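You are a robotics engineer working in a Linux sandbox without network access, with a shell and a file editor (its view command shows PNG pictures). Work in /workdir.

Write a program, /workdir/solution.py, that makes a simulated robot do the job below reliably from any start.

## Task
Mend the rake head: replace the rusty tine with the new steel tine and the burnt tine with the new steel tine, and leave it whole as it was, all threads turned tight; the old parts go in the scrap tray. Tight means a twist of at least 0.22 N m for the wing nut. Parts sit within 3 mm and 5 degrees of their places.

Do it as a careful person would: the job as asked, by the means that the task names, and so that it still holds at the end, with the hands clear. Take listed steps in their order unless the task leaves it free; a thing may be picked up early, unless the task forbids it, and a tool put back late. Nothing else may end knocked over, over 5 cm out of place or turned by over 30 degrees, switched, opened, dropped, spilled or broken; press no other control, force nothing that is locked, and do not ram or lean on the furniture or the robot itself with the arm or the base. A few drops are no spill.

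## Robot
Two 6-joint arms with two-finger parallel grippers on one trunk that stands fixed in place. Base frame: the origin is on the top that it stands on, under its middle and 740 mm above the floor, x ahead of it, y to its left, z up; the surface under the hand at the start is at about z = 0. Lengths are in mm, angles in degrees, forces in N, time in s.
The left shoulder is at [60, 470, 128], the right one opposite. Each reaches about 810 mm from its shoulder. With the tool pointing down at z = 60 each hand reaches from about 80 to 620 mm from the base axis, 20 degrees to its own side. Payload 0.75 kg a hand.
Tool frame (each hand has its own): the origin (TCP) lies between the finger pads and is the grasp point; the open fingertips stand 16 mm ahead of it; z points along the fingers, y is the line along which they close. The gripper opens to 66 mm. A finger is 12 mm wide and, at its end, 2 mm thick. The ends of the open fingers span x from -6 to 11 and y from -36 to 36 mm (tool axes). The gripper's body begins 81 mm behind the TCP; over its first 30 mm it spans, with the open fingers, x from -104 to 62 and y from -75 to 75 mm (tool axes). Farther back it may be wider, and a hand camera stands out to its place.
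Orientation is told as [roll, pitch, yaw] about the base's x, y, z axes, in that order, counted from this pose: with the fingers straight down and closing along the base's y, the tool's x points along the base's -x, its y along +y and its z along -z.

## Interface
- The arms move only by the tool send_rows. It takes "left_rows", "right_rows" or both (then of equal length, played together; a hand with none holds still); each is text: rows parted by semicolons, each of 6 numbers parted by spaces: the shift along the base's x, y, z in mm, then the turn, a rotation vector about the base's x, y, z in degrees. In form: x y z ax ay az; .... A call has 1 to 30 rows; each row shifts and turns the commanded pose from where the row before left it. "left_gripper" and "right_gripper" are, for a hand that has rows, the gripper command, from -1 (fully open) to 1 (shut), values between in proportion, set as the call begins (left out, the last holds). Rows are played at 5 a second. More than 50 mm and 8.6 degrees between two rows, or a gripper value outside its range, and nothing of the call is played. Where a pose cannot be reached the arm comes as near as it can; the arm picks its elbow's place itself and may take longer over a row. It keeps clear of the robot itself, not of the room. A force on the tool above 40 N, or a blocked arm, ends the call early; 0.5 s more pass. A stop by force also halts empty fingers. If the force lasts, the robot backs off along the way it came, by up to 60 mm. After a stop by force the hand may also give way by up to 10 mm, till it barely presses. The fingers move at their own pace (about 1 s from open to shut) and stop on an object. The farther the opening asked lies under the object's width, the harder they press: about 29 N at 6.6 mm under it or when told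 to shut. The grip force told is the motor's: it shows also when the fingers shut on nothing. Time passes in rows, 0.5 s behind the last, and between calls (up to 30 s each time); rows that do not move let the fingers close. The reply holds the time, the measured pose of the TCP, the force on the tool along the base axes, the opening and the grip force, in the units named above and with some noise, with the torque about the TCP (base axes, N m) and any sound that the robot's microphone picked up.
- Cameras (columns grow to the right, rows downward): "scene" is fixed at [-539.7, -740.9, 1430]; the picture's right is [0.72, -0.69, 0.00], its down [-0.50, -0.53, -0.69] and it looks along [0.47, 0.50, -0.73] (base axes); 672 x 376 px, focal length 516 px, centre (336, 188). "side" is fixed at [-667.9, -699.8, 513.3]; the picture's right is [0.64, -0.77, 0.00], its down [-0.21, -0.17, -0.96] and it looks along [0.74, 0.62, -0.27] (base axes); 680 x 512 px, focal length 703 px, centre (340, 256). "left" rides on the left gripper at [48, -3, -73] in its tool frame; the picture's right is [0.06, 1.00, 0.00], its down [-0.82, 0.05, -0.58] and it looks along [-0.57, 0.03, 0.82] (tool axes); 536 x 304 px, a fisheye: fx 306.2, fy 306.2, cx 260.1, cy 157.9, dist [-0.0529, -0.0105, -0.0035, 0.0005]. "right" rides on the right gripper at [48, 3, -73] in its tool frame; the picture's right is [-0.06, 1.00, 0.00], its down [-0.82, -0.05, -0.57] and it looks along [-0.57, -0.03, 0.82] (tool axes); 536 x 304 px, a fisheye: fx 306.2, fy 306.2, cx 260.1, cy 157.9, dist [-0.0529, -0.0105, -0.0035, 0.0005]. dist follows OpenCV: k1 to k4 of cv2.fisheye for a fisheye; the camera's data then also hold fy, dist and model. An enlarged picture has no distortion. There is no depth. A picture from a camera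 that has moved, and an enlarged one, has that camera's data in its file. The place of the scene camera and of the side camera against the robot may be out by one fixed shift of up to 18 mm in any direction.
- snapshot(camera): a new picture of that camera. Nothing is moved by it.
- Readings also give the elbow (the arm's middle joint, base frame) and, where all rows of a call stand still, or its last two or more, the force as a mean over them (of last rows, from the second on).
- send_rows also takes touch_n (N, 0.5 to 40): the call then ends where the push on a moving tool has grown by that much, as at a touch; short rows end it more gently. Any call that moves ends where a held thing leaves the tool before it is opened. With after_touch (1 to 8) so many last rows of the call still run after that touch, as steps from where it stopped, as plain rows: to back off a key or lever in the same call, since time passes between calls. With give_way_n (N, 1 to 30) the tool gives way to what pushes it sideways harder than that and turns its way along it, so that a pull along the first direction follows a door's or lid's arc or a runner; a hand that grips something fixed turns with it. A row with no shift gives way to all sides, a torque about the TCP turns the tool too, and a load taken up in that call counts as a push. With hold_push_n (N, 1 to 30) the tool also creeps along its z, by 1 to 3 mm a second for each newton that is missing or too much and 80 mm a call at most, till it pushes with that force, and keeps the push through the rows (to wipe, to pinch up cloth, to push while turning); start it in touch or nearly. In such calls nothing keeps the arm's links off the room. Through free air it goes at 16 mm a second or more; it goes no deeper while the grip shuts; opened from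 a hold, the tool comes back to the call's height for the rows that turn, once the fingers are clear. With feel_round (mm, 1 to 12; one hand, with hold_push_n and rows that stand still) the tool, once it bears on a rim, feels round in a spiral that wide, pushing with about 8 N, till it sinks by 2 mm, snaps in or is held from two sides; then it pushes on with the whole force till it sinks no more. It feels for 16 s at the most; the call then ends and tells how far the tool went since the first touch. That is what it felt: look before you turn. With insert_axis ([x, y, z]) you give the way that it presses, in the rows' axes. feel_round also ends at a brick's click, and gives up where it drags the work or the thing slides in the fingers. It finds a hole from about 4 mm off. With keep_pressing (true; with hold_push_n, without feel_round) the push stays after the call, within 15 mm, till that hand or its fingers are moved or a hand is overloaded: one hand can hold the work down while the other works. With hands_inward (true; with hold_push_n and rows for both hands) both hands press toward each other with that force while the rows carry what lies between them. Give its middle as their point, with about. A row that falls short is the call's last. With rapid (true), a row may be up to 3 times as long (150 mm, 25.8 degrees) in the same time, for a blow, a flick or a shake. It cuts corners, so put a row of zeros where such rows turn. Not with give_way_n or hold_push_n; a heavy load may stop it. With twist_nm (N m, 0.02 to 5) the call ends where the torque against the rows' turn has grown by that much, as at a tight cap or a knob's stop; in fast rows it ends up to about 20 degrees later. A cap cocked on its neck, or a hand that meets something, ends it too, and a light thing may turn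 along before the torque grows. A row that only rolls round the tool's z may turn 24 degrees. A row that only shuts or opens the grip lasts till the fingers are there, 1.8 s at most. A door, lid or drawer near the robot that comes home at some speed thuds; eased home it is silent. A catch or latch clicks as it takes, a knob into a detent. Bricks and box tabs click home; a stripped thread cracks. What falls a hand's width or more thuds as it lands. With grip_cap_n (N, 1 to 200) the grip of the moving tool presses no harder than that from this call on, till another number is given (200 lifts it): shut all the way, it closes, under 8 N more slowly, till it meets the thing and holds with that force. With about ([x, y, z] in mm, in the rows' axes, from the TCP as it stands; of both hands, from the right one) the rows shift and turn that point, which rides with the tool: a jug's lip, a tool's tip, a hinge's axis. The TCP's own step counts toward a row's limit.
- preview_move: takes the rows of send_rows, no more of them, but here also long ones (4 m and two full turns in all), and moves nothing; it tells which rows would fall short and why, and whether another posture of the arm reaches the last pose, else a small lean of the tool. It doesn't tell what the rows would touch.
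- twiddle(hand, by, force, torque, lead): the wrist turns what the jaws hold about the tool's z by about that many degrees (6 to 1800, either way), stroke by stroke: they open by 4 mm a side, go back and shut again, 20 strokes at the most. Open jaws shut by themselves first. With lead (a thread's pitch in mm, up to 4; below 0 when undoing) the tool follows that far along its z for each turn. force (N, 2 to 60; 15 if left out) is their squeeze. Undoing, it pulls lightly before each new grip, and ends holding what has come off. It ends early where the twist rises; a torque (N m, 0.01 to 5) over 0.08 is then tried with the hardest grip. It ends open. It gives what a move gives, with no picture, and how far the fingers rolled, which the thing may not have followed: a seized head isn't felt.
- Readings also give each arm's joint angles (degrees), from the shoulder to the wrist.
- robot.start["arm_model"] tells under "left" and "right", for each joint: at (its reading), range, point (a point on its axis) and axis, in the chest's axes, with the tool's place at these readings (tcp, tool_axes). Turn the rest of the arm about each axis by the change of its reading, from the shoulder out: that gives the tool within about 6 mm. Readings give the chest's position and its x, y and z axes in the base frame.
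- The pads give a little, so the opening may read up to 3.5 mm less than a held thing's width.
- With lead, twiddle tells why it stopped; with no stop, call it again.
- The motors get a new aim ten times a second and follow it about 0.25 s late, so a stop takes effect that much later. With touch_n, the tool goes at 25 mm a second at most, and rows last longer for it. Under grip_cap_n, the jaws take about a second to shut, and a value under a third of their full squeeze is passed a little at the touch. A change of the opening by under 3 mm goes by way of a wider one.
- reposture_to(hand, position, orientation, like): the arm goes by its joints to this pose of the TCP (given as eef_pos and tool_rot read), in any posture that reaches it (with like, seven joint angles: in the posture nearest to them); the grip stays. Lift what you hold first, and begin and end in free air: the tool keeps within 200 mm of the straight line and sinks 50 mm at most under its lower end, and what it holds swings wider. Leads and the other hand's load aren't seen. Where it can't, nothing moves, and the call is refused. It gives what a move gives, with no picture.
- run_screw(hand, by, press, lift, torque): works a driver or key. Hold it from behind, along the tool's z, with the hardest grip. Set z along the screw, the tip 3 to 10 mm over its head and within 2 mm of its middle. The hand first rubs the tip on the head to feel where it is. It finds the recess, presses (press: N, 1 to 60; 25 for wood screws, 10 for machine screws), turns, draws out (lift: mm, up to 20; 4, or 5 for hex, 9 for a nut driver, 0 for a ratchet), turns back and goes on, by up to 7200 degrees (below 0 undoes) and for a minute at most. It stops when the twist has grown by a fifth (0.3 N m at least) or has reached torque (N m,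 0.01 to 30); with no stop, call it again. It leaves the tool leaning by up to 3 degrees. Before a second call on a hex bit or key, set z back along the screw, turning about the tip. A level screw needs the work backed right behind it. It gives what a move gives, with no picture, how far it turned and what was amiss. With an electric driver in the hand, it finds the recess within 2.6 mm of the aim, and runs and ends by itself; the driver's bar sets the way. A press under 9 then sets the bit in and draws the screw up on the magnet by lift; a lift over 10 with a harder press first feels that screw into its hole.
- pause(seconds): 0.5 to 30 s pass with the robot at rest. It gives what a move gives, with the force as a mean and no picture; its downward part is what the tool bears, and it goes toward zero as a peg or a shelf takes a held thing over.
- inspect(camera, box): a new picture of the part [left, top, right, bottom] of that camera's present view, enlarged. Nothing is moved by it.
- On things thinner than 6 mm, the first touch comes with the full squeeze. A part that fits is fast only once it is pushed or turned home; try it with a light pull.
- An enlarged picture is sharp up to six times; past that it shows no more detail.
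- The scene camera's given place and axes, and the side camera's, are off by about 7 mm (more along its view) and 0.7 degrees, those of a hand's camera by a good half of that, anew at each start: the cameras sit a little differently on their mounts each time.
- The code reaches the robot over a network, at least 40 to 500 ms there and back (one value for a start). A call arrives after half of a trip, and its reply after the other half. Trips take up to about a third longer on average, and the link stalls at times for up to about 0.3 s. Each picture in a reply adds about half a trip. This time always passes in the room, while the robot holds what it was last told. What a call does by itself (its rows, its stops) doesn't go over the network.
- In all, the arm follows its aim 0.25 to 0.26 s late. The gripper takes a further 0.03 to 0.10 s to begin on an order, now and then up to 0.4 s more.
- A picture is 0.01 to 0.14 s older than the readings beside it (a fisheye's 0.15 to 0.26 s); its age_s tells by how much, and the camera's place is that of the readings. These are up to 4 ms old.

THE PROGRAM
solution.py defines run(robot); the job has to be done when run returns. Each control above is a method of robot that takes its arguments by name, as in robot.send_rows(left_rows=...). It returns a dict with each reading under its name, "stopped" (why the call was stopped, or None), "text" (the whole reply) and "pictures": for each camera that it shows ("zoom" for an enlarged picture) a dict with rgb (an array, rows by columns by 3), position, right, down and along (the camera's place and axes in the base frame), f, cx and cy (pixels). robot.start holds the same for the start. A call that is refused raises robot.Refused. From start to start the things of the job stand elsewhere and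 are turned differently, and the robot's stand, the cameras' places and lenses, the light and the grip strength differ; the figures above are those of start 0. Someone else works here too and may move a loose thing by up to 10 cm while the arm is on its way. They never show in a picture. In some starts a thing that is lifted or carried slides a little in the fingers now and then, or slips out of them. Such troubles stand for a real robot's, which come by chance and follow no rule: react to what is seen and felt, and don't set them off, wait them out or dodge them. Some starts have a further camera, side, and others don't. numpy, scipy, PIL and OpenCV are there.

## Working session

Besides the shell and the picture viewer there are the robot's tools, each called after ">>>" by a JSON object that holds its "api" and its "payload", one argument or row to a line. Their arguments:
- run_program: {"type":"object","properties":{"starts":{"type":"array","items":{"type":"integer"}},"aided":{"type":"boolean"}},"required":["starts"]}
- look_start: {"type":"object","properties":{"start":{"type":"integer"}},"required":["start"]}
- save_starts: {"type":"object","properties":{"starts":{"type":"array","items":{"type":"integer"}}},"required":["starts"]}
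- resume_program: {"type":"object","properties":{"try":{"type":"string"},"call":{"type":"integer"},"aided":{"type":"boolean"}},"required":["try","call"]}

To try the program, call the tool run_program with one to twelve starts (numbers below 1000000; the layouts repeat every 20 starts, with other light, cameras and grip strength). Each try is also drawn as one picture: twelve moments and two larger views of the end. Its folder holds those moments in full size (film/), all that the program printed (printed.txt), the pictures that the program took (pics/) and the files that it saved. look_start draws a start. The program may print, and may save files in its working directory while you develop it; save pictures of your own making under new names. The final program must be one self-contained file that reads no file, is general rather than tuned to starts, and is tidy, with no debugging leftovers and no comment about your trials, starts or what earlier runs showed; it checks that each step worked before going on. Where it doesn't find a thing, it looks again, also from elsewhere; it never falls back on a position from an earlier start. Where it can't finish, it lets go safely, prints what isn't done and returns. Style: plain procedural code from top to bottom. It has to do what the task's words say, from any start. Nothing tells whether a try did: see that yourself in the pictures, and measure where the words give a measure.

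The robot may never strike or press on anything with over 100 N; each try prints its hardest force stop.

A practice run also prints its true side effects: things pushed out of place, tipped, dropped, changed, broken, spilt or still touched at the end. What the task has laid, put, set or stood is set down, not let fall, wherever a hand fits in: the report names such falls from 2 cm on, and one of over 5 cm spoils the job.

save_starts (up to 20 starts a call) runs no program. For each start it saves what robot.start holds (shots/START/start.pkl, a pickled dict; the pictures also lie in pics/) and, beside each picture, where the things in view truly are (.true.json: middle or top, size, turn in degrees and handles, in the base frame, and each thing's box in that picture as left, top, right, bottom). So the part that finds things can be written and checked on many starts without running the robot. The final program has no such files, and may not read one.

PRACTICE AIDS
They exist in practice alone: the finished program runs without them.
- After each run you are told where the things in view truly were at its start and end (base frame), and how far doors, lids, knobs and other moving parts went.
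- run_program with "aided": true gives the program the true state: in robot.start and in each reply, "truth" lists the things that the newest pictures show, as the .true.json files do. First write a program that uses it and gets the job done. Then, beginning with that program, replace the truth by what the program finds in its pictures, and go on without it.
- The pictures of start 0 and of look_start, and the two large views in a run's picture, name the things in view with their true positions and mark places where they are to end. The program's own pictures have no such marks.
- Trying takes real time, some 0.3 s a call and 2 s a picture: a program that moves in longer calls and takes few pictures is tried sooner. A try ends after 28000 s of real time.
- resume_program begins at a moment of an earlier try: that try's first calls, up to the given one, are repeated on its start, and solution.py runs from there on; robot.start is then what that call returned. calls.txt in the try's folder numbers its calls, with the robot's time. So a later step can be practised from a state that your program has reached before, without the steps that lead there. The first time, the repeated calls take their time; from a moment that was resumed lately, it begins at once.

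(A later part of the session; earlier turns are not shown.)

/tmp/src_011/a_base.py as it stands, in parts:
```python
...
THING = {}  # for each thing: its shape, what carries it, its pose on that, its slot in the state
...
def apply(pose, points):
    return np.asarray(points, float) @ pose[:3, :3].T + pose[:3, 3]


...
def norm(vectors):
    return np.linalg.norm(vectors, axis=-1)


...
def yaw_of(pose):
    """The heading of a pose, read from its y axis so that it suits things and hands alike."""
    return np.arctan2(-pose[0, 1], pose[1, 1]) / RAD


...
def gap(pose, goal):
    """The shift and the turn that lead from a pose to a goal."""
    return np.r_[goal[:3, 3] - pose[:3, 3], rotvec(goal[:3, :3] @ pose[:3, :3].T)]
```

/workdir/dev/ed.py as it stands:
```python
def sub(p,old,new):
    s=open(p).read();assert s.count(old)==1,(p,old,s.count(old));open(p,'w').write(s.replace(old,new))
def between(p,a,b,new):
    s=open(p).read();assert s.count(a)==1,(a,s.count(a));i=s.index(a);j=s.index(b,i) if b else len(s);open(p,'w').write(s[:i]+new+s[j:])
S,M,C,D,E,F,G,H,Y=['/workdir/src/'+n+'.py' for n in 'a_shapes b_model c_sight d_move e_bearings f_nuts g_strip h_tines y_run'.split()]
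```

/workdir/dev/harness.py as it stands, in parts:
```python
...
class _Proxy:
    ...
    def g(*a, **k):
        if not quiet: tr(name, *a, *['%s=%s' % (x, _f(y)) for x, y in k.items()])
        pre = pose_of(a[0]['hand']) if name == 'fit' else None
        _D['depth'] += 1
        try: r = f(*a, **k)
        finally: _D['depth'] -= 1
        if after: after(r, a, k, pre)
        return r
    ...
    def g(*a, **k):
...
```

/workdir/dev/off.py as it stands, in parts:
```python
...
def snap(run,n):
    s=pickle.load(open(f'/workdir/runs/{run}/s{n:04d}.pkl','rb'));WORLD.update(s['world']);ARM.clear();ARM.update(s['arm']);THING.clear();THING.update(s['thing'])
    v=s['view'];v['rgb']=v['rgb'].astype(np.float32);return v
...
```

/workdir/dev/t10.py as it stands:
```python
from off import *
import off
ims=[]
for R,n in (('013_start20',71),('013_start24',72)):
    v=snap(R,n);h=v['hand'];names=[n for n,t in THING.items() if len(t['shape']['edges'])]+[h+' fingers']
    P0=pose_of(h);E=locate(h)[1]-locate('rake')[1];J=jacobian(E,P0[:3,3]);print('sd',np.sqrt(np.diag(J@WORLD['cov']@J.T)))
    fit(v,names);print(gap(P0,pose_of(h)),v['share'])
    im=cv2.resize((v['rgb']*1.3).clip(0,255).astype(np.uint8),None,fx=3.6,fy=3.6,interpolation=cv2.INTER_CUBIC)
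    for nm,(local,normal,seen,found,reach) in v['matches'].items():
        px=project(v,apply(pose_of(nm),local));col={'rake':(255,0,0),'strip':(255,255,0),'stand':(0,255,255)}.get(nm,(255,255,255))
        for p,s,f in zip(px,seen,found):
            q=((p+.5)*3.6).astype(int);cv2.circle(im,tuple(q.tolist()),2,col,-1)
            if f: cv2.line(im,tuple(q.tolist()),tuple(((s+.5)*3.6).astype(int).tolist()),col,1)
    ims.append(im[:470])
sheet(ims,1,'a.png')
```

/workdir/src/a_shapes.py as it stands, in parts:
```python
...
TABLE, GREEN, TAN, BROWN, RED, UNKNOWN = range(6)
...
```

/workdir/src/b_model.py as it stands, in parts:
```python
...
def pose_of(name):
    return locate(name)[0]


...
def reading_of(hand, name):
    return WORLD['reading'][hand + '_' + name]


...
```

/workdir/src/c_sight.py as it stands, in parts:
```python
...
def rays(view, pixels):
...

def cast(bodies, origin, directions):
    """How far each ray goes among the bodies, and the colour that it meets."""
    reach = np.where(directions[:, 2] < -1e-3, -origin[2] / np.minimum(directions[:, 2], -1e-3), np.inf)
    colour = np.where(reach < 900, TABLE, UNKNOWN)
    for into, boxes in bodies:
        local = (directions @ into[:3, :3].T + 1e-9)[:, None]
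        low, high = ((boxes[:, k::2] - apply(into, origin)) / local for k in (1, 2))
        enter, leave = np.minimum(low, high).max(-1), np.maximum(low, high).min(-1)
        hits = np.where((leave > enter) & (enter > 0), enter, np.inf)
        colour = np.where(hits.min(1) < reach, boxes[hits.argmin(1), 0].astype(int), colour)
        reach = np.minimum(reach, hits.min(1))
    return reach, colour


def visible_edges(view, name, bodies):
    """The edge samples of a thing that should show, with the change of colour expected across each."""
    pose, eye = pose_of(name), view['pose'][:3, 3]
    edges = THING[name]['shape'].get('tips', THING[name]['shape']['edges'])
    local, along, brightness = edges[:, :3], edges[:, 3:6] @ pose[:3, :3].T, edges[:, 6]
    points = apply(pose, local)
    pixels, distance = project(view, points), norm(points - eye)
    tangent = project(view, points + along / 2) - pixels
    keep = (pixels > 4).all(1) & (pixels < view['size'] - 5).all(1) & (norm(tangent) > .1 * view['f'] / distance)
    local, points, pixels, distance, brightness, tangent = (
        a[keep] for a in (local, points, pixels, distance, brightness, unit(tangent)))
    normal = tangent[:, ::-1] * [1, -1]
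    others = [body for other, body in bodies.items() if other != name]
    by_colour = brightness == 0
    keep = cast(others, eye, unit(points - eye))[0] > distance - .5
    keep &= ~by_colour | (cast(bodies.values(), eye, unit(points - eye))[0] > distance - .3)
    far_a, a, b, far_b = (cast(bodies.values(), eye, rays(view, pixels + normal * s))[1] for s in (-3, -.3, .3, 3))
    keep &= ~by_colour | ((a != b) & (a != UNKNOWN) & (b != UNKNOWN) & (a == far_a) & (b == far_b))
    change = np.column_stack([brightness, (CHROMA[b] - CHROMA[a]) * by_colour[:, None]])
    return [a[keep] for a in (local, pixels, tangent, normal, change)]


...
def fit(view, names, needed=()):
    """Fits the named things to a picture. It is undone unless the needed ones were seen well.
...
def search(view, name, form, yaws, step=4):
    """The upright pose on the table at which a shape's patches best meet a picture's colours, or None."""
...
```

View /workdir/pics/a.png

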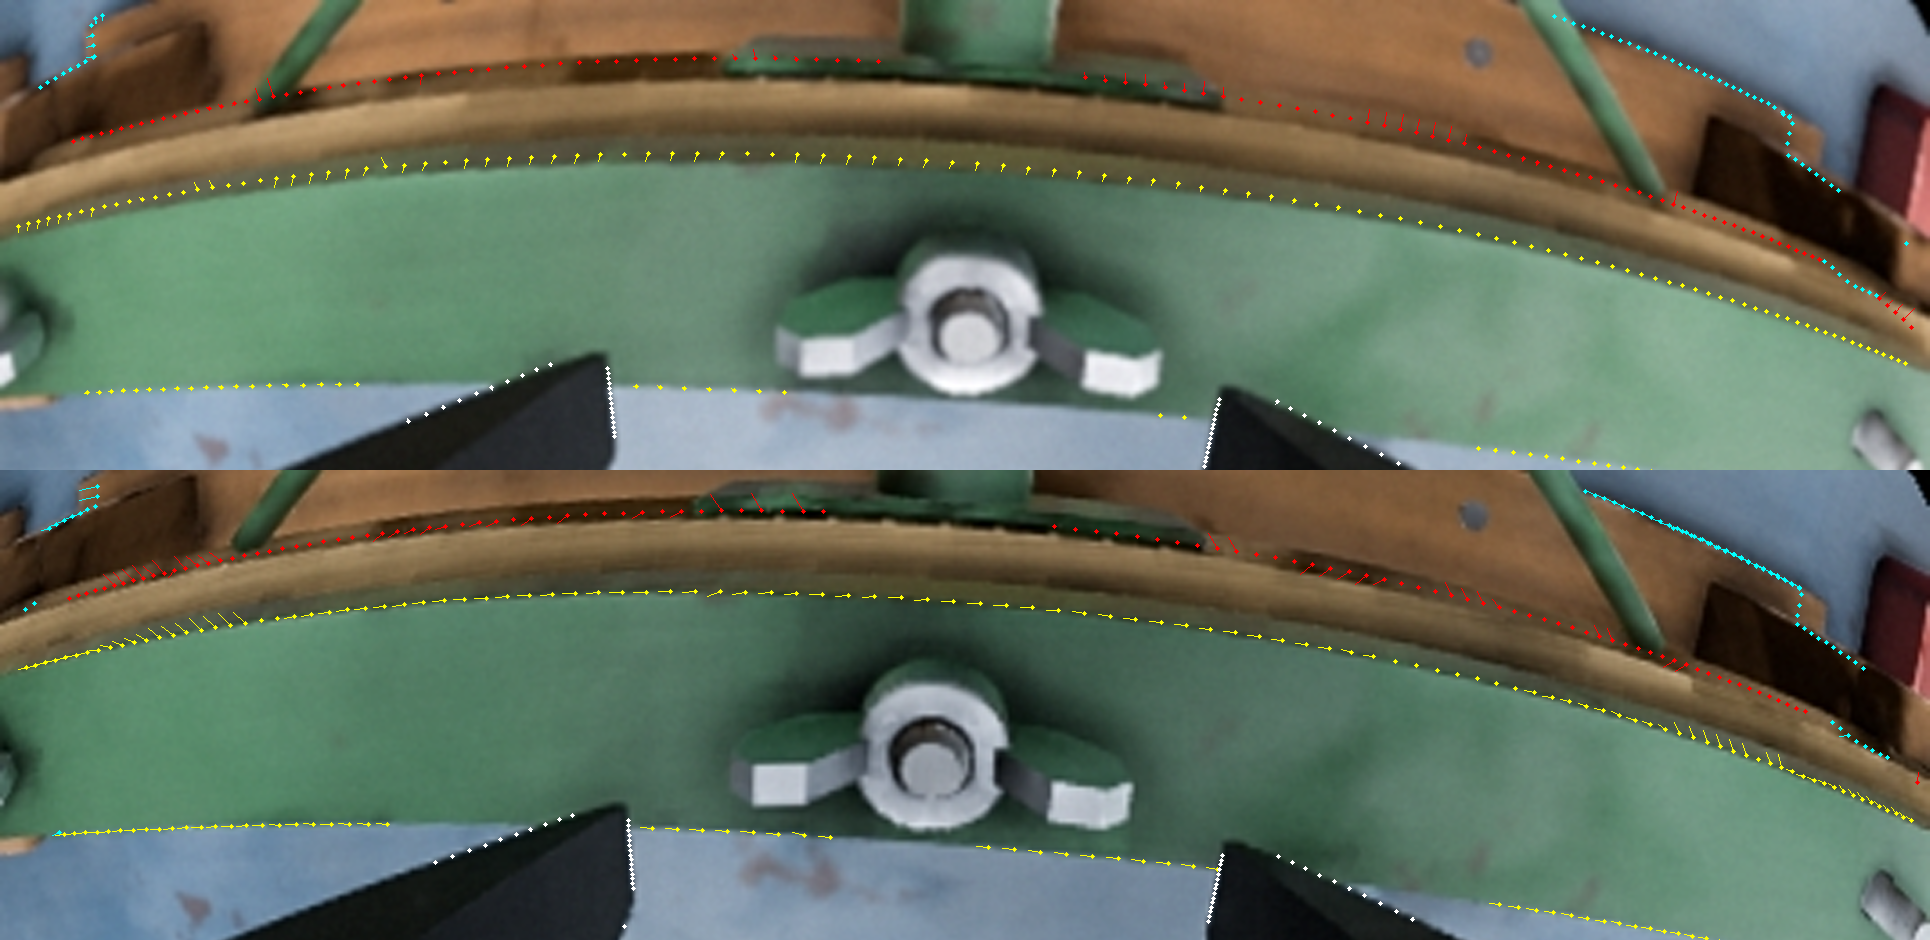

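```bash
cd /workdir/dev; python3 - <<'EOF'
from ed import *
between(C,"def cast(bodies, origin, directions):","def visible_edges",'''def cast(bodies, origin, directions):
    """How far each ray goes among the bodies, the colour that it meets, and whether that faces up."""
    reach = np.where(directions[:, 2] < -1e-3, -origin[2] / np.minimum(directions[:, 2], -1e-3), np.inf)
    colour, level = np.where(reach < 900, TABLE, UNKNOWN), np.ones(len(reach), bool)
    for into, boxes in bodies:
        local = (directions @ into[:3, :3].T + 1e-9)[:, None]
        low, high = ((boxes[:, k::2] - apply(into, origin)) / local for k in (1, 2))
        faces, leave = np.minimum(low, high), np.maximum(low, high).min(-1)
        hits = np.where((leave > faces.max(-1)) & (faces.max(-1) > 0), faces.max(-1), np.inf)
        nearer, box = hits.min(1) < reach, hits.argmin(1)
        colour = np.where(nearer, boxes[box, 0].astype(int), colour)
        level = np.where(nearer, faces[np.arange(len(box)), box].argmax(-1) == 2, level)
        reach = np.minimum(reach, hits.min(1))
    return reach, colour, level


''')
sub(C,'''    """The edge samples of a thing that should show, with the change of colour expected across each."""''',
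'''    """The edge samples of a thing that should show, with the change of colour expected across each.

    Side faces take on the colour of what is near them, so they count against the table only.
    """''')
sub(C,'''    far_a, a, b, far_b = (cast(bodies.values(), eye, rays(view, pixels + normal * s))[1] for s in (-3, -.3, .3, 3))
    keep &= ~by_colour | ((a != b) & (a != UNKNOWN) & (b != UNKNOWN) & (a == far_a) & (b == far_b))
''','''    _, (far_a, a, b, far_b), level = zip(*(cast(bodies.values(), eye, rays(view, pixels + normal * s)) for s in (-3, -.3, .3, 3)))
    keep &= ~by_colour | ((a != b) & (a != UNKNOWN) & (b != UNKNOWN) & (a == far_a) & (b == far_b)
                          & ((a == TABLE) | (b == TABLE) | (level[1] & level[2])))
''')
EOF
python3 t10.py
cat > t11.py <<'EOF'
from off import *
import re
for R in sys.argv[1:]:
    old={}
    for l in open(f'/workdir/runs/{R}/trace.txt'):
        m=re.search(r'fit view(\d+) (\w+) \[(.*?)\](.*)',l)
        if m and int(m[1])>4: old[int(m[1])]=(np.array(m[3].split(),float),m[4])
    for n,(g0,sh) in old.items():
        v=snap(R,n);h=v['hand'];names=[n for n,t in THING.items() if len(t['shape']['edges'])]+[h+' fingers']*(reading_of(h,'grasp_force')<3)
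        P0=pose_of(h);fit(v,names);g=gap(P0,pose_of(h))
        tot=sum(len(m[0])*v['share'][k] for k,m in v['matches'].items() if 'fing' not in k);N=sum(len(m[0]) for k,m in v['matches'].items() if 'fing' not in k)
        if norm(g[:3]-g0[:3])>1.5 or norm(g[:3])>3 or tot<.65*N: print(R[-2:],n,h[0],'y%.0f'%yaw_of(P0),g0[:3],g[:3],'N%d %.2f'%(N,tot/max(N,1)),' '.join('%s %.2f'%(k[:3],s) for k,s in v['share'].items()))
EOF
(python3 t11.py 013_start20 013_start24 013_start27 > /tmp/a.txt & python3 t11.py 013_start31 > /tmp/b.txt; wait); cat /tmp/a.txt /tmp/b.txt
```

```text
sd [2.84 2.37 3.22 0.49 0.49 0.43]
[ 4.77 -0.86 -4.04  0.16  0.08 -0.63] {'stand': np.float64(0.8958333333333334), 'strip': np.float64(0.8813559322033898), 'left fingers': np.float64(1.0)}
sd [5.   3.38 5.7  0.6  0.53 0.46]
[-4.28 -7.43 -7.73  0.2  -0.23 -0.08] {'stand': np.float64(0.8431372549019608), 'strip': np.float64(0.9672131147540983), 'block': np.float64(0.5), 'left fingers': np.float64(1.0)}
20 7 r y2 [-9.86 10.89 -4.97] [-6.74  8.6  -7.17] N104 0.84 sta 0.82 rak 0.75 str 0.91 rig 0.95
20 17 r y-32 [-0.69 -1.17 -0.28] [ 0.43 -0.5  -1.49] N111 0.77 sta 0.79 str 0.70 rig 0.88
20 26 r y-32 [ 0.41  0.16 -0.25] [ 1.3   0.84 -1.44] N118 0.81 sta 0.83 str 0.78 rig 0.94
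20 71 l y-179 [ 5.89 11.15  7.48] [ 4.77 -0.86 -4.04] N155 0.89 sta 0.90 str 0.88 lef 1.00
20 76 l y-171 [-5.76 -2.8  -0.35] [-5.22 -2.26 -0.67] N85 0.68 sta 0.66 str 0.72 lef 0.62
20 85 l y-141 [ 2.24 -4.52 -8.32] [-0.05  0.55 -3.49] N102 0.98 sta 1.00 str 0.95 lef 0.72
24 7 r y0 [-1.15  8.29 -1.42] [ 1.18  5.14 -2.96] N138 0.80 sta 0.79 rak 0.90 str 0.80 rig 0.91
24 11 r y-0 [ 1.38  2.26 -0.23] [0.25 0.87 0.07] N34 0.88 sta 0.88 rig 0.54
24 72 l y-179 [-7.22  5.26  4.97] [-4.28 -7.43 -7.73] N112 0.91 sta 0.84 str 0.97 blo 0.50 lef 1.00
27 7 r y0 [-4.98  3.93  0.6 ] [-4.02  3.58  0.37] N129 0.99 sta 0.99 rak 1.00 str 1.00 rig 0.89
27 73 l y-180 [-3.08  1.19 11.07] [ 2.99  0.56 -2.69] N161 0.86 sta 0.79 str 1.00 lef 0.99
27 78 l y-179 [-3.38 -0.32 -1.42] [-3.27 -0.18 -1.21] N122 0.80 sta 0.78 str 0.95 lef 0.89
27 87 l y-145 [-0.81 -0.96 -2.17] [-3.79  1.13  2.71] N88 0.93 sta 0.95 str 0.91 lef 0.96
27 94 l y-146 [ 0.03  0.18 -0.21] [-0.54  0.78  1.09] N79 0.95 sta 0.91 str 1.00 lef 0.96
27 114 l y-143 [-0.96  2.58  2.34] [ 0.58  1.2  -1.28] N69 0.97 sta 0.97 str 0.97 lef 0.81
27 148 l y37 [ 3.08 -0.43 -8.01] [ 2.63  4.46 -0.47] N90 0.78 sta 0.95 str 0.00
27 150 l y-90 [ 0.6  -3.47 -1.3 ] [ 0.6  -3.47 -1.3 ] N27 1.00 sta 1.00
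27 158 l y-180 [ 1.57  7.11 -2.67] [ 1.06  8.28 -3.87] N230 0.94 sta 1.00 rak 0.91 str 1.00 blo 0.88 lef 0.95
27 163 l y-179 [-0.33  1.31 -1.94] [ 0.93 -0.5  -1.38] N124 0.79 sta 0.69 blo 0.91 lef 0.75
27 167 l y-124 [ 2.43 -0.17  1.08] [ 1.74  0.66 -0.05] N99 0.83 sta 0.68 str 0.98 lef 0.99
27 205 l y55 [-3.39  2.43 -4.29] [-3.11  2.29 -4.41] N92 0.96 sta 0.94 rak 0.96 str 0.87 blo 1.00
31 7 r y-2 [ 6.98 -7.85  2.3 ] [ 6.36 -7.6   2.26] N141 0.99 sta 1.00 rak 0.92 str 1.00 rig 0.90
31 10 r y-1 [-0.16 -0.57 -0.06] [ 1.07  0.48 -0.1 ] N74 1.00 sta 1.00 rig 0.51
31 68 l y179 [-1.28  4.7   3.89] [-2.71  0.46 -0.25] N82 0.91 sta 0.86 str 1.00 lef 1.00
31 79 l y-152 [-1.16  2.73  2.94] [ 0.06 -0.15 -1.7 ] N66 1.00 sta 1.00 str 1.00 lef 0.77
31 87 l y-153 [ 0.3  -2.26 -5.83] [-0.3   0.16 -1.6 ] N68 1.00 sta 1.00 str 1.00 lef 0.73
31 99 l y-153 [-0.5  -0.25 -1.78] [-0.91  0.28  0.24] N75 0.95 sta 0.89 str 1.00 lef 0.93
31 116 l y-152 [-1.4   0.88  2.9 ] [-0.83 -0.11 -0.12] N62 1.00 sta 1.00 str 1.00 lef 0.96
31 123 l y27 [ 2.47 -3.89 -3.42] [ 2.3  -3.61 -4.25] N77 0.97 sta 0.98 str 0.94
31 134 l y179 [ 0.59 -1.46  2.46] [ 0.62 -0.16  0.77] N138 0.91 sta 0.97 rak 0.90 str 0.97 blo 0.86 lef 1.00
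31 228 l y-0 [ 0.71  0.95 -1.09] [-0.96 -0.02  2.3 ] N231 0.81 sta 0.87 rak 0.89 blo 0.68 lef 0.95
31 253 r y0 [-0.19  0.32  0.53] [-0.19  0.32  0.53] N40 0.62 sta 0.62 rig 0.72
31 279 l y-91 [-0.14 -0.11  0.12] [-0.12 -0.18  0.14] N73 0.59 sta 1.00 rak 0.62 str 0.46
31 283 l y-91 [-0.11  0.53 -0.74] [-0.09  0.19 -0.77] N173 0.61 sta 0.64 rak 0.62 str 0.54 lef 0.96
31 311 r y-0 [-0.09  0.28  0.14] [-0.09  0.28  0.14] N28 0.46 sta 0.46
31 344 r y89 [0.2  0.01 0.81] [0.2  0.01 0.81] N101 0.58 sta 1.00 rak 0.75 str 0.39
```

```bash
cd /workdir; sed -n '/step 5 /,/Traceback/p' runs/013_start27/trace.txt | cut -c1-165; echo; sed -n '/step 3 /,/step 4/p' runs/013_start31/trace.txt | cut -c1-150 | grep -v "settle l"
```

```text
 213 ==== step 5 take_strip_off real 980
 213  travel left <306.0 315.2 183.6 y-90.1 t0.0> left_gripper=-0.39
 214   = off [ 1.18 -1.06 -0.67 -0.11 -0.23  0.07] F[-5.7  2.4 -2.4] Tz0.09 w45.8
 215  fit view215 True [ 1.05  0.01 -2.45  0.25 -0.49 -0.54] stand 0.91 rake 0.16 strip 0.98 left fingers 0.99
 215  pin view215 mark 0.68 on rake [  1.13 158.38 148.  ] [0. 0. 0.]
 215  travel right <305.9 -4.8 183.7 y89.9 t0.0> right_gripper=-0.39
 216   = off [ 0.89 -2.37  2.82 -0.03 -0.1  -0.61] F[ -6.9 -13.5  -4.6] Tz-0.12 w46.3
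 217  fit view217 True [ 1.14 -0.61 -0.27  0.15  0.4  -0.7 ] stand 0.89 rake 0.79 strip 1.00 right fingers 1.00
 217  pin view217 mark 0.60 on rake [  -1.9  -161.26  148.  ] [0. 0. 0.]
 217  settle l<305.7 313.7 164.6 y-90.4 t0.0> r<303.6 -6.3 164.6 y89.6 t0.0> tolerance=1.50
 218   = off [ 0.14 -0.42  0.64  0.12 -0.16 -0.13] F[0.2 0.  3.2] Tz-0.07 w45.8
 218   = off [ 1.06  0.21  1.14 -0.04 -0.13 -0.17] F[ 8.3 15.3  4. ] Tz-0.09 w46.3
 218  move l<305.7 313.7 138.6 y-90.4 t0.0> r<303.6 -6.3 138.6 y89.6 t0.0> speed=7 free=True
 219   = off [ 0.36 -0.42 -0.37  0.02 -0.14  0.  ] F[ 1.2 -1.1  2.8] Tz-0.06 w45.8
 219   = off [ 0.35  0.49  0.26 -0.15 -0.15  0.07] F[ 7.4 15.   2.7] Tz-0.04 w46.3
 220  fit view220 True [ 0.38 -0.42 -0.41 -0.08 -0.19  0.  ] stand 0.88 rake 0.00 strip 0.90 left fingers 0.97
 220  pin view220 mark 0.73 on rake [  0.31 160.24 148.  ] [0. 0. 0.]
 221  fit view221 False [0. 0. 0. 0. 0. 0.] stand 0.94 right fingers 1.00
 221 Traceback (most recent call last):

  64 ==== step 3 take_nut_off 0 real 274
  64  travel right <260.0 -340.0 290.0 y-0.0 t0.0>
  65   = off [ 0.13 -1.23 -1.2   0.02  0.27 -0.1 ] F[-4.7 -1.2 -4.5] Tz0.07 w54.3
  65  travel left <259.8 0.4 196.6 y179.1 t0.0> left_gripper=-0.64
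  67   = off [-1.1  -0.04 -7.99  1.13  0.29  0.25] F[-6.3 12.4 -4.5] Tz0.07 w54.0
  68  fit view68 True [-1.28  4.7   3.89  0.29  0.78  0.5 ] stand 0.75 rake 0.24 strip 0.79 left fingers 1.00
  68  pin view68 [nut,0] 0.57 on rake [  1.75   4.49 137.59] [ 0.   -0.    0.23]
  70   = off [-0.3  -0.36  1.2   0.12  0.05  0.08] F[ 1.9 -5.3 -1.6] Tz0.08 w54.0
  70  move l<259.4 5.6 155.0 y179.6 t0.0> speed=7 free=True
  71   = off [-1.39  0.98  1.14 -0.4  -0.03 -0.35] F[  6.  -12.8   3.3] Tz0.04 w54.0
  72  fit view72 True [-0.92 -0.08 -1.39  0.12 -0.32 -0.05] stand 0.66 rake 0.20 strip 0.73 left fingers 0.71
  72  pin view72 [nut,0] 0.62 on rake [  1.18   4.07 137.85] [0.   0.   0.38]
  76   = off [ 0.02  0.02  0.7   0.14 -0.81 -0.01] F[ 2.3 -5.   2.3] Tz-0.08 w54.0
  77  roll 207.66 <258.1 4.7 155.9 y26.9 t0.7> F[ 0.2 -3.8  1.2] Tz-0.12 w37.8
  78  roll -180 <257.6 5.0 156.6 y-151.7 t0.5> F[-1.7  2.2 -1.6] Tz0.06 w53.8
  79  fit view79 True [-1.16  2.73  2.94  0.13  0.82  0.49] stand 1.00 rake 0.00 strip 0.89 left fingers 0.78
  79  pin view79 [nut,0] 0.61 on rake [  3.2    6.43 140.5 ] [  -0.   -0. -153.]
  80   = off [-0.06  0.27  0.5   0.74  0.14 -0.13] F[-5.7 10.8 -3.2] Tz0.10 w53.8
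  81  roll 181.23 <257.7 7.0 158.1 y26.9 t0.5> F[ 1.6 -5.5  1.9] Tz-0.19 w36.4
  82  roll -180 <257.9 6.6 158.8 y-151.6 t0.4> F[ 0.6 -2.5  0.3] Tz0.08 w54.3
  83  roll 179.39 <258.1 7.0 158.4 y26.1 t0.5> F[ 2.5 -5.1 -0.6] Tz-0.15 w36.4
  84  roll -180 <257.4 8.6 158.0 y-152.4 t0.8> F[-3.9  6.5 -4.8] Tz0.10 w54.3
  85  roll 180.13 <257.1 6.2 158.1 y26.1 t0.3> F[  5.7 -13.3   3.8] Tz-0.16 w36.1
  86  roll -180 <256.2 9.4 157.6 y-152.3 t0.9> F[-3.1  5.9 -4. ] Tz0.09 w54.0
  87  fit view87 True [ 0.3  -2.26 -5.83  0.21 -0.29 -0.06] stand 1.00 rake 0.00 strip 0.89 left fingers 0.74
  87  pin view87 [nut,0] 0.64 on rake [  1.09   4.99 138.32] [-0.    0.   25.86]
  90   = off [-0.   -0.34  0.83 -0.36 -1.09 -0.03] F[-2.   4.1 -1.3] Tz0.03 w54.0
  91  roll 182.33 <258.5 4.5 157.3 y26.4 t1.3> F[-1.6  2.6  0. ] Tz-0.13 w37.8
  92  roll -180 <258.8 5.3 159.9 y-151.9 t1.3> F[-3.8  7.  -3.3] Tz0.09 w53.8
  93  roll 179.46 <259.5 5.0 160.6 y26.3 t1.6> F[-1.7  6.8 -0.2] Tz-0.13 w38.1
  94  roll -180 <258.2 3.7 161.5 y-152.5 t1.4> F[-0.7 -0.9 -0.4] Tz0.10 w54.0
  95  roll 180.03 <259.8 4.5 161.7 y26.0 t1.7> F[-0.6  1.4  0.3] Tz-0.13 w38.1
  96  roll -180 <259.0 4.3 162.2 y-152.3 t1.5> F[-3.8  5.8 -3.5] Tz0.08 w54.0
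  97  roll 179.77 <259.8 4.4 162.3 y26.3 t1.8> F[-0.9  2.4  0. ] Tz-0.20 w38.1
  98  roll -180 <258.8 4.4 164.9 y-153.2 t1.6> F[-3.8  8.1 -3.8] Tz0.08 w54.0
  99  fit view99 True [-0.5  -0.25 -1.78  0.15  0.07  0.13] stand 0.89 rake 0.09 strip 0.84 left fingers 0.93
  99  pin view99 [nut,0] 0.63 on rake [  0.78   4.32 140.21] [-0.    0.   25.18]
 101   = off [ 0.33 -0.42 -0.4   0.36 -0.38  0.11] F[-5.6 10.4 -4.2] Tz0.08 w54.0
 102  roll 182.99 <258.2 3.3 157.2 y26.2 t0.7> F[-0.1 -5.  -0.8] Tz-0.18 w36.1
 103  roll -180 <258.8 3.9 157.3 y-152.2 t0.7> F[-2.8  5.8 -3.3] Tz0.09 w54.0
 104  roll 179.81 <259.1 4.2 158.1 y26.5 t0.9> F[-0.6 -0.6  0.2] Tz-0.19 w36.1
 105  roll -180 <258.2 4.8 160.0 y-152.3 t0.7> F[-3.8  7.4 -2.7] Tz0.12 w54.0
 106  roll 179.84 <258.9 4.0 159.2 y25.9 t0.8> F[ 2.9 -6.1  3.9] Tz-0.18 w36.4
 107  roll -180 <258.2 5.4 160.9 y-152.6 t0.7> F[-2.3  3.3 -2.4] Tz0.06 w54.6
 108  roll 180.17 <258.8 4.1 160.6 y26.3 t0.9> F[ 0.4 -2.3 -0.3] Tz-0.07 w36.4
 109  roll -180 <257.4 5.9 159.9 y-152.4 t0.5> F[-1.2  1.  -1.9] Tz0.04 w53.5
 110  fit view110 True [-0.06  0.4  -1.67  0.22  0.12  0.25] stand 0.97 rake 0.11 strip 0.83 left fingers 0.86
 110  pin view110 [nut,0] 0.63 on rake [  0.96   5.05 142.  ] [-0.    0.   25.92]
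 113   = off [ 0.2   0.    1.23  0.16 -0.93 -0.1 ] F[-2.1  4.   0.4] Tz-0.07 w53.5
 114  roll 182.33 <259.2 5.0 161.5 y27.4 t1.1> F[ 2.8 -8.2  2.9] Tz-0.08 w37.8
 115  roll -180 <258.6 7.1 160.1 y-151.3 t1.0> F[ 0.5 -0.9 -1.9] Tz0.08 w53.8
 116  fit view116 True [-1.4   0.88  2.9  -0.11  0.27  0.15] stand 1.00 rake 0.00 strip 0.78 left fingers 0.96
 116  pin view116 [nut,0] 0.62 on rake [  2.13   5.81 145.04] [  -0.     -0.   -151.72]
 119   = off [ 0.22  0.11  1.52 -0.1  -0.95 -0.03] F[-4.2  6.5 -2.9] Tz0.06 w53.8
 120  roll 179.87 <257.3 6.0 164.2 y26.9 t1.5> F[ 0.2 -2.   0.6] Tz-0.11 w37.8
 120  move l<257.3 6.0 172.2 y26.9 t1.5> speed=3
 121   = off [ 0.29 -0.55 -3.89 -0.16 -0.18  0.56] F[-4.8  7.1 -3.9] Tz0.03 w37.8
 121  move l<257.3 6.0 196.2 y26.9 t1.5> speed=8
 122   = off [ 1.02  0.08  1.17 -0.34 -0.54  0.41] F[-4.8 12.2 -4.8] Tz0.07 w37.8
 123  fit view123 True [ 2.47 -3.89 -3.42 -0.2  -0.61 -0.64] stand 1.00 rake 1.00 strip 0.89
 123  pin view123 [nut,0] 0.50 on left [-0.94  0.03 18.72] [ 1.06  0.88 -0.09]
 123  travel left <60.0 170.0 58.0 y-90.0 t0.0>
 124   = off [ 0.76  0.45  2.7  -0.48  0.08 -0.49] F[-0.8 -0.9  2.6] Tz0.03 w37.8
 125  fit view125 True [ 0.03 -0.35 -0.24 -0.01  0.05  0.03] stand 1.00
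 125  pin view125 [nut,0] 0.56 on left [-1.36  0.   18.66] [ 1.26 -0.33  0.07]
 127   = off [ 0.53  0.77 -1.77 -0.04  0.65  0.12] F[1.6 0.7 2.1] Tz-0.02 w37.8
 127  move l<59.6 171.3 12.7 y-90.5 t1.3> speed=4
 128   = off [ 0.69  0.04  4.82 -0.26  0.17  0.08] F[ 1.2  2.6 15.5] Tz-0.14 w36.7
 130  grip 54 <62.0 169.3 18.3 y-90.2 t1.8> F[ 0.3 -1.1 -2.9] Tz-0.13 w53.8
 130  move l<62.0 169.3 58.3 y-90.2 t1.8> speed=12
 131   = off [-0.26  0.69  1.43 -0.48  0.21  0.31] F[-0.1  1.1 -5.2] Tz0.10 w53.8
 132  fit view132 True [-0.28  0.31 -0.08  0.08  0.07 -0.01] stand 1.00 left fingers 1.00
 132  pin view132 [nut,0] 0.58 on None [ 60.85 168.62  -0.34] [  0.     0.   -89.98]
 132 ==== step 4 take_nut_off 160 real 614
```

```bash
cd /workdir; sed -n '/step 5 /,/step 9/p' runs/013_start31/trace.txt | cut -c1-150 | grep -v -E "settle l|settle r| fit .*True \[ *-?0\.[0-9]* +-?0\.[0-9]* +-?0\."; grep -B8 -A3 STOP runs/013_start31/trace.txt | cut -c1-150
```

```text
 198 ==== step 5 take_strip_off real 973
 198  travel left <261.8 165.1 183.9 y-90.5 t0.0> left_gripper=-0.39
 199   = off [ 4.88 -4.97 -9.78 -0.46 -0.41  0.2 ] F[-5.7  5.7 -1.8] Tz0.08 w46.2
 200  fit view200 True [-0.06 -0.28 -1.83 -0.05 -0.43 -0.15] stand 0.81 rake 0.82 strip 0.91 left fingers 0.94
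 200  pin view200 mark 0.51 on rake [ -2.1  158.94 148.  ] [0. 0. 0.]
 200  travel right <259.5 -155.5 183.8 y89.6 t0.0> right_gripper=-0.39
 201   = off [ 0.3  -2.72 -1.5  -0.09  0.13 -0.49] F[-4.  -6.4 -2.8] Tz-0.09 w46.2
 202  fit view202 True [-1.06 -0.44 -0.75 -0.06  0.18 -0.11] stand 0.93 rake 0.12 strip 1.00 right fingers 1.00
 202  pin view202 mark 0.62 on rake [  -2.05 -160.12  148.  ] [0. 0. 0.]
 206   = off [-0.05  0.84 -0.37 -0.04  0.23  0.33] F[ 2.1  0.7 -2. ] Tz-0.07 w46.2
 206   = off [0.24 0.47 1.03 0.29 0.12 0.21] F[-0.2  0.   1.3] Tz-0.08 w46.2
 206  move l<261.5 164.1 138.7 y-90.4 t0.0> r<259.2 -155.8 138.7 y89.6 t0.0> speed=7 free=True
 207   = off [ 1.27 -1.7   1.33 -0.07 -0.07  0.22] F[ 0.1 -0.1  3. ] Tz0.12 w46.2
 207   = off [ 0.74  1.12  0.91  0.17 -0.34  0.14] F[0.5 0.1 3.5] Tz0.05 w46.2
 208  pin view208 mark 0.62 on rake [ -0.72 159.42 148.  ] [0. 0. 0.]
 209  pin view209 mark 0.62 on rake [  -0.66 -160.1   148.  ] [0. 0. 0.]
 211   = off [-0.02  0.3  -1.33  0.55  0.11 -0.05] F[ 3.2 -4.5 -1.2] Tz0.00 w46.2
 211   = off [-0.51 -0.06 -0.81 -0.36 -0.16 -0.36] F[ 0.4 -1.7  0.8] Tz0.10 w46.2
 213  grip 0 <261.5 163.7 137.7 y-90.5 t0.4> F[-2.4  2.8 -0.6] Tz0.04 w29.7
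 213  grip 0 <257.9 -155.9 137.9 y89.2 t0.2> F[2.4 1.4 5.4] Tz0.09 w29.7
 213  move l<261.5 163.7 179.7 y-90.5 t0.4> r<257.9 -155.9 179.9 y89.2 t0.2> speed=4
 214   = off [-0.69 -0.62 -1.48  0.11  0.13  0.09] F[ 0.7 -2.4 -5.9] Tz-0.02 w29.7
 214   = off [-0.28 -0.11 -5.34 -0.51  0.27  0.07] F[-0.7  0.7 -4.3] Tz-0.09 w29.7
 215  pin view215 mark 0.65 on left end [ 0.27 -0.21 14.  ] [0. 0. 0.]
 216  pin view216 mark 0.64 on right end [-0.19 -0.92 14.  ] [0. 0. 0.]
 216  move l<137.5 165.1 180.4 y-90.7 t0.0> r<133.9 -154.1 180.3 y89.3 t0.0> l<136.5 158.6 44.3 y-90.6 t0.0> r<133.0 -160.5 44.2 y89.4 t0.0> speed=16
 217   = off [ 0.01 -0.98 -0.52 -0.06  0.09 -0.03] F[-0.7 -0.8  3.3] Tz0.01 w29.7
 217   = off [-1.25  0.3  -1.37  0.03  0.13 -0.13] F[1.  0.6 2.9] Tz-0.29 w29.7
 218  pin view218 mark 0.79 on left end [-0.03 -0.05 14.  ] [0. 0. 0.]
 219  pin view219 mark 0.75 on right end [ 0.06 -0.04 14.  ] [0. 0. 0.]
 219  move l<136.7 157.7 12.8 y-90.6 t0.0> r<133.2 -159.6 12.9 y89.4 t0.0> speed=5
 220   = off [-0.19 -1.65  5.   -0.27 -0.02  0.06] F[ 0.9  4.4 19.9] Tz-0.20 w29.7
 220   = off [-1.49 -2.47  4.99  0.1   0.02  0.06] F[-2.4 -5.5 24.4] Tz-0.12 w29.7
 222  grip 46 <137.6 151.6 18.0 y-90.6 t1.7> F[-1.4  4.2  1.5] Tz0.02 w45.6
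 222  grip 46 <133.0 -158.1 17.7 y89.7 t1.3> F[0.6 2.5 1.2] Tz-0.02 w45.6
 222  move l<137.6 151.6 63.0 y-90.6 t1.7> r<133.0 -158.1 62.7 y89.7 t1.3> speed=12
 223   = off [ 0.53 -1.33 -0.88 -0.23 -0.07  0.18] F[ 0.8  0.8 -4.9] Tz-0.05 w45.6
 223   = off [-0.44 -3.62 -3.29 -0.82  0.11  0.53] F[-0.1 -0.2 -4.5] Tz0.06 w45.6
 224  fit view224 True [ 0.87  0.17 -1.69  0.02 -0.2  -0.08] stand 1.00 strip 0.92 left fingers 1.00
 224  pin view224 mark 0.83 on strip [ -0.11 158.38  14.  ] [0. 0. 0.]
 225  pin view225 mark 0.84 on strip [   0.03 -160.13   14.  ] [0. 0. 0.]
 225 ==== step 6 find_bad_tines real 1082
 225  travel right <260.0 -340.0 290.0 y-0.0 t0.0>
 226   = off [-2.24 -0.83 -2.49  0.25 -0.06  0.86] F[-3.  -1.4 -4.5] Tz0.04 w45.6
 226  travel left <237.7 103.9 250.0 y-0.0 t0.0>
 227   = off [-2.09 -0.58  2.49  0.7  -1.09 -0.19] F[-4.2  6.8 -3.9] Tz-0.10 w45.6
 228  fit view228 True [ 0.71  0.95 -1.09  0.01  0.1  -0.32] stand 0.73 rake 0.93 block 0.68 left fingers 0.95
 228  travel left <260.0 340.0 290.0 y-0.0 t0.0>
 229   = off [-2.84 -0.79  0.51 -0.09 -1.02  0.58] F[ 3.9 -3.4  3.8] Tz0.09 w45.6
 229  travel right <234.1 -94.3 250.0 y-0.0 t0.0>
 230   = off [-3.2   1.76 -1.23 -0.41 -0.04 -0.47] F[-2.6 -8.  -4.9] Tz0.07 w45.6
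 231  fit view231 True [ 1.19  0.79 -1.19  0.28  0.28  0.07] stand 0.93 rake 0.92 block 0.92 right fingers 0.93
 231 ==== step 7 scrap_tine -20 -22 real 1110
 231  travel right <260.6 -11.6 169.7 y89.2 t0.0> right_gripper=0.15
 232   = off [ 1.5  -1.75 -1.47 -0.13 -0.11 -0.44] F[ -4.2 -10.8  -3. ] Tz-0.08 w27.7
 233  fit view233 True [ 0.19 -1.35  0.96 -0.11  0.16  0.02] stand 0.91 rake 0.77 strip 0.42 right fingers 0.99
 234   = off [ 1.    0.18 -0.5   0.48 -0.17  0.09] F[1.6 2.9 2.9] Tz-0.09 w27.7
 235  pin view235 old tine 0.50 on rake [  0.19 -21.17 120.  ] [0. 0. 0.]
 235  move r<261.1 -12.9 124.9 y89.4 t0.0> speed=6 free=True
 236   = off [ 0.04 -0.6  -0.93 -0.02 -0.02 -0.09] F[2.8 4.5 7.6] Tz0.10 w27.7
 236   = off [ 0.04 -0.6  -0.93 -0.02 -0.02 -0.09] F[2.8 4.5 7.6] Tz0.10 w27.7
 238  grip 0 <260.4 -13.7 123.8 y89.5 t0.2> F[-1.  -1.2  2.1] Tz0.04 w11.5
 238  move r<260.4 -13.7 222.8 y89.5 t0.2> speed=7
 239   = off [-0.1   0.09 -1.56 -0.38  0.17  0.01] F[ -4.3 -11.9  -5.4] Tz-0.01 w11.5
 240  move r<190.1 -11.1 221.3 y89.4 t0.5>
 241   = off [ 1.12  3.29 -7.31 -1.08  0.25 -0.05] F[ 3.3 12.4  3.1] Tz0.10 w11.5
 241  travel right <223.0 -360.0 270.0 y-0.0 t0.0>
 242   = off [ 0.48  1.07  5.83 -0.02 -0.22  0.62] F[2.9 2.9 3.1] Tz0.09 w11.5
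 243  search tray <256.0 -364.0 0.0 y-0.0 t0.0>
 243  travel right <206.8 -386.0 161.5 y-0.0 t0.0>
 244   = off [ 1.49 -1.78  3.61  0.13 -0.39 -0.04] F[2.5 3.2 2.1] Tz-0.14 w11.5
 245  pin view245 old tine 0.58 on right [ 2.25 -0.32  5.97] [ 0.18 -0.48 -0.01]
 245  pin view245 old tine 0.58 on right [ 2.42 -0.29  5.7 ] [ 0.2  -0.63 -0.  ]
 245  pin view245 old tine 0.57 on right [ 2.56 -0.27  5.49] [ 0.21 -0.78  0.01]
 245  pin view245 old tine 0.52 on right [ 4.12 -0.11  3.6 ] [ 1.25 -9.44  0.18]
 245  pin view245 old tine 0.35 on right [3.99 0.5  4.47] [  0.32 -24.04   0.07]
 245  pin view245 old tine 0.28 on right [ 2.95 -0.18  6.33] [  0.58 -29.74   0.17]
 245  pin view245 old tine 0.37 on right [ 7.29 -0.09  6.64] [ -2.83 -42.91  -1.03]
 245  move r<205.4 -385.7 119.0 y-0.0 t0.0> free=True
 246   = off [ 1.71 -2.04  0.54  0.1  -0.36  0.03] F[ 2.4 -0.9  2.4] Tz0.09 w11.5
 246  move r<205.4 -385.7 102.0 y-0.0 t0.0> speed=3
 247   = off [ 2.26  0.8   3.98  0.41 -0.56 -0.28] F[-0.2 -3.4 14.1] Tz0.06 w11.5
 247  move r<222.7 -385.7 102.5 y-0.0 t0.0> r<239.4 -385.7 97.8 y-0.0 t0.0> r<254.9 -385.7 90.0 y-0.0 t0.0> r<268.7 -385.7 79.5 y-0.0 t0.0> r<280.2 -3
 248   = off [-0.79  0.13  0.96 -0.28 -0.05  0.09] F[-3.5  0.9 15.1] Tz-0.02 w11.5
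 249  fit view249 False [0. 0. 0. 0. 0. 0.] 
 251  grip 28 <299.0 -386.8 19.6 y0.3 t0.5> F[-2.  -0.8  5.9] Tz0.01 w28.0
 251  move r<299.0 -386.8 109.6 y0.3 t0.5> speed=20
 252   = off [-1.36  0.2  -4.28 -0.17  0.61  0.13] F[-0.5 -0.7 -4.4] Tz-0.06 w28.3
 253 ==== step 8 fit_new_tine -20 None real 1251
 253  travel right <260.0 -340.0 290.0 y-0.0 t0.0>
 254   = off [ 1.43 -0.31 -1.16 -0.08  0.03  0.02] F[-2.4 -4.  -3.8] Tz0.09 w28.3
 254  travel left <240.4 349.7 225.0 y-0.0 t0.0>
 255   = off [ 0.66  1.72  0.08  0.2  -0.49  0.43] F[ 4.4 -2.6  4. ] Tz0.03 w45.6
 256  fit view256 True [ 1.24 -0.31  1.5  -0.2  -0.54  0.08] stand 0.88 rake 0.80 block 0.94 left fingers 0.99
 256  pin view256 new tine 0.49 on block [-23.16 -26.97 127.  ] [0. 0. 0.]
 256  pin view256 new tine 0.55 on block [-23.53  29.03 127.  ] [0. 0. 0.]
 256  pin view256 new tine 0.24 on block [ 21.45 -27.78 127.  ] [0. 0. 0.]
 256  pin view256 new tine 0.19 on block [ 21.83  25.86 127.  ] [0. 0. 0.]
 256  travel left <241.0 376.3 177.9 y-90.5 t4.0> left_gripper=0.15
 257   = off [-0.34 -0.65 -0.91 -1.02  0.48  0.23] F[ 3.6 -1.1  2.7] Tz0.08 w27.7
 259   = off [ 0.38  0.23 -1.75 -0.13  0.83  0.12] F[0.7 1.2 3.1] Tz0.08 w27.7
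 260  pin view260 new tine 0.41 on block [-23.64  29.63 127.  ] [ 0.  0. -0.]
 260  move l<242.3 376.8 132.9 y-90.7 t4.0> speed=6 free=True
 261   = off [-0.36 -0.67 -0.15  0.05  0.23 -0.23] F[1.6 0.6 2.6] Tz0.02 w27.7
 261   = off [-0.36 -0.67 -0.15  0.05  0.23 -0.23] F[1.6 0.6 2.6] Tz0.02 w27.7
 263  grip 0 <241.9 375.8 132.4 y-90.9 t4.0> F[-0.5 -0.8  0.4] Tz-0.05 w11.5
 263  move l<241.9 375.8 187.4 y-90.9 t4.0> speed=7
 264   = off [-1.96  1.61 -1.11  0.25  0.29  0.33] F[-0.9 -1.8 -4.8] Tz0.06 w11.5
 264  travel left <205.8 -17.4 224.0 y-90.7 t4.0>
 265   = off [ 1.86  1.06  1.8  -0.16 -0.46 -0.2 ] F[-4.4 13.2 -6.2] Tz-0.02 w11.5
 266  fit view266 True [-0.53 -0.76 -1.81  0.05  0.28 -0.03] stand 0.50 rake 0.81 strip 0.93
 266  move l<249.6 -18.1 223.1 y-90.8 t4.0> free=True
 267   = off [ 4.01  1.06  2.22 -0.34  0.33  0.4 ] F[-6.8 14.4 -7.4] Tz0.15 w11.5
 269  pin view269 new tine 0.54 on left [2.62 0.36 6.47] [-0.04  3.16  0.  ]
 269  pin view269 mark 0.41 on rake [  0.36 -19.78 108.  ] [0. 0. 0.]
 274   = off [ 0.56  0.08 -0.48  0.17  0.46 -0.  ] F[-2.6  5.1 -2.3] Tz-0.09 w11.5
 275  move l<261.0 -18.1 195.8 y-90.6 t3.2> speed=3
 276   = off [ 1.05 -1.27 -5.22  0.49  0.04  0.06] F[  8.4 -16.2   4.6] Tz-0.02 w11.5
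 277  move l<261.1 -18.0 122.8 y-90.5 t3.2> speed=7
 278   = off [ 0.15 -0.49  2.95 -0.16 -0.43 -0.43] F[ 2.6 -6.4  7.2] Tz0.03 w11.5
 281  grip 28 <261.0 -18.8 125.5 y-91.3 t3.5> F[ 4.4 -7.7  1.7] Tz0.03 w28.3
 281  move l<261.0 -18.8 170.5 y-91.3 t3.5> speed=12
 282   = off [ 0.21  0.98  1.47  0.   -0.18  0.26] F[-5.4 12.3 -4.5] Tz-0.08 w28.3
 283  pin view283 new tine 0.64 on rake [ -0.39 -18.14 122.33] [0. 0. 0.]
 283 ==== step 9 scrap_tine -100 22 real 1387
 190  pin view190 [nut,160] 0.51 on left [-0.74  0.19 16.17] [-0.02 -0.85  0.12]
 190  travel left <75.0 245.0 58.0 y-90.0 t0.0>
 191   = off [-0.54 -1.26  4.07 -0.47  0.08  0.21] F[-0.1 -1.   3.3] Tz0.00 w36.1
 192  fit view192 True [-0.68  1.21 -0.42 -0.08  0.17  0.59] stand 1.00 block 1.00
 192  pin view192 [nut,160] 0.56 on left [-1.03  0.22 16.54] [-0.34 -0.77  0.04]
 192  settle l<74.9 245.8 28.6 y-89.2 t0.8> tolerance=2
 193   = off [-1.01 -0.39 -2.16 -0.18 -0.   -0.25] F[-0.8 -1.   4.1] Tz0.10 w36.1
 193  move l<74.9 245.8 10.6 y-89.2 t0.8> speed=4
 194    STOP stopped in row 5 (left hand): the force on the tool passed its limit at 41 N (the readings are from after the 
 194   = off [-0.51 -0.01  6.56 -0.07  0.03 -0.38] F[0.8 1.1 1.5] Tz-0.04 w36.1
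 196  grip 54 <66.5 245.2 16.9 y-90.4 t1.4> F[-9.  10.9 29.7] Tz0.02 w52.6
 196  move l<66.5 245.2 56.9 y-90.4 t1.4> speed=12
```

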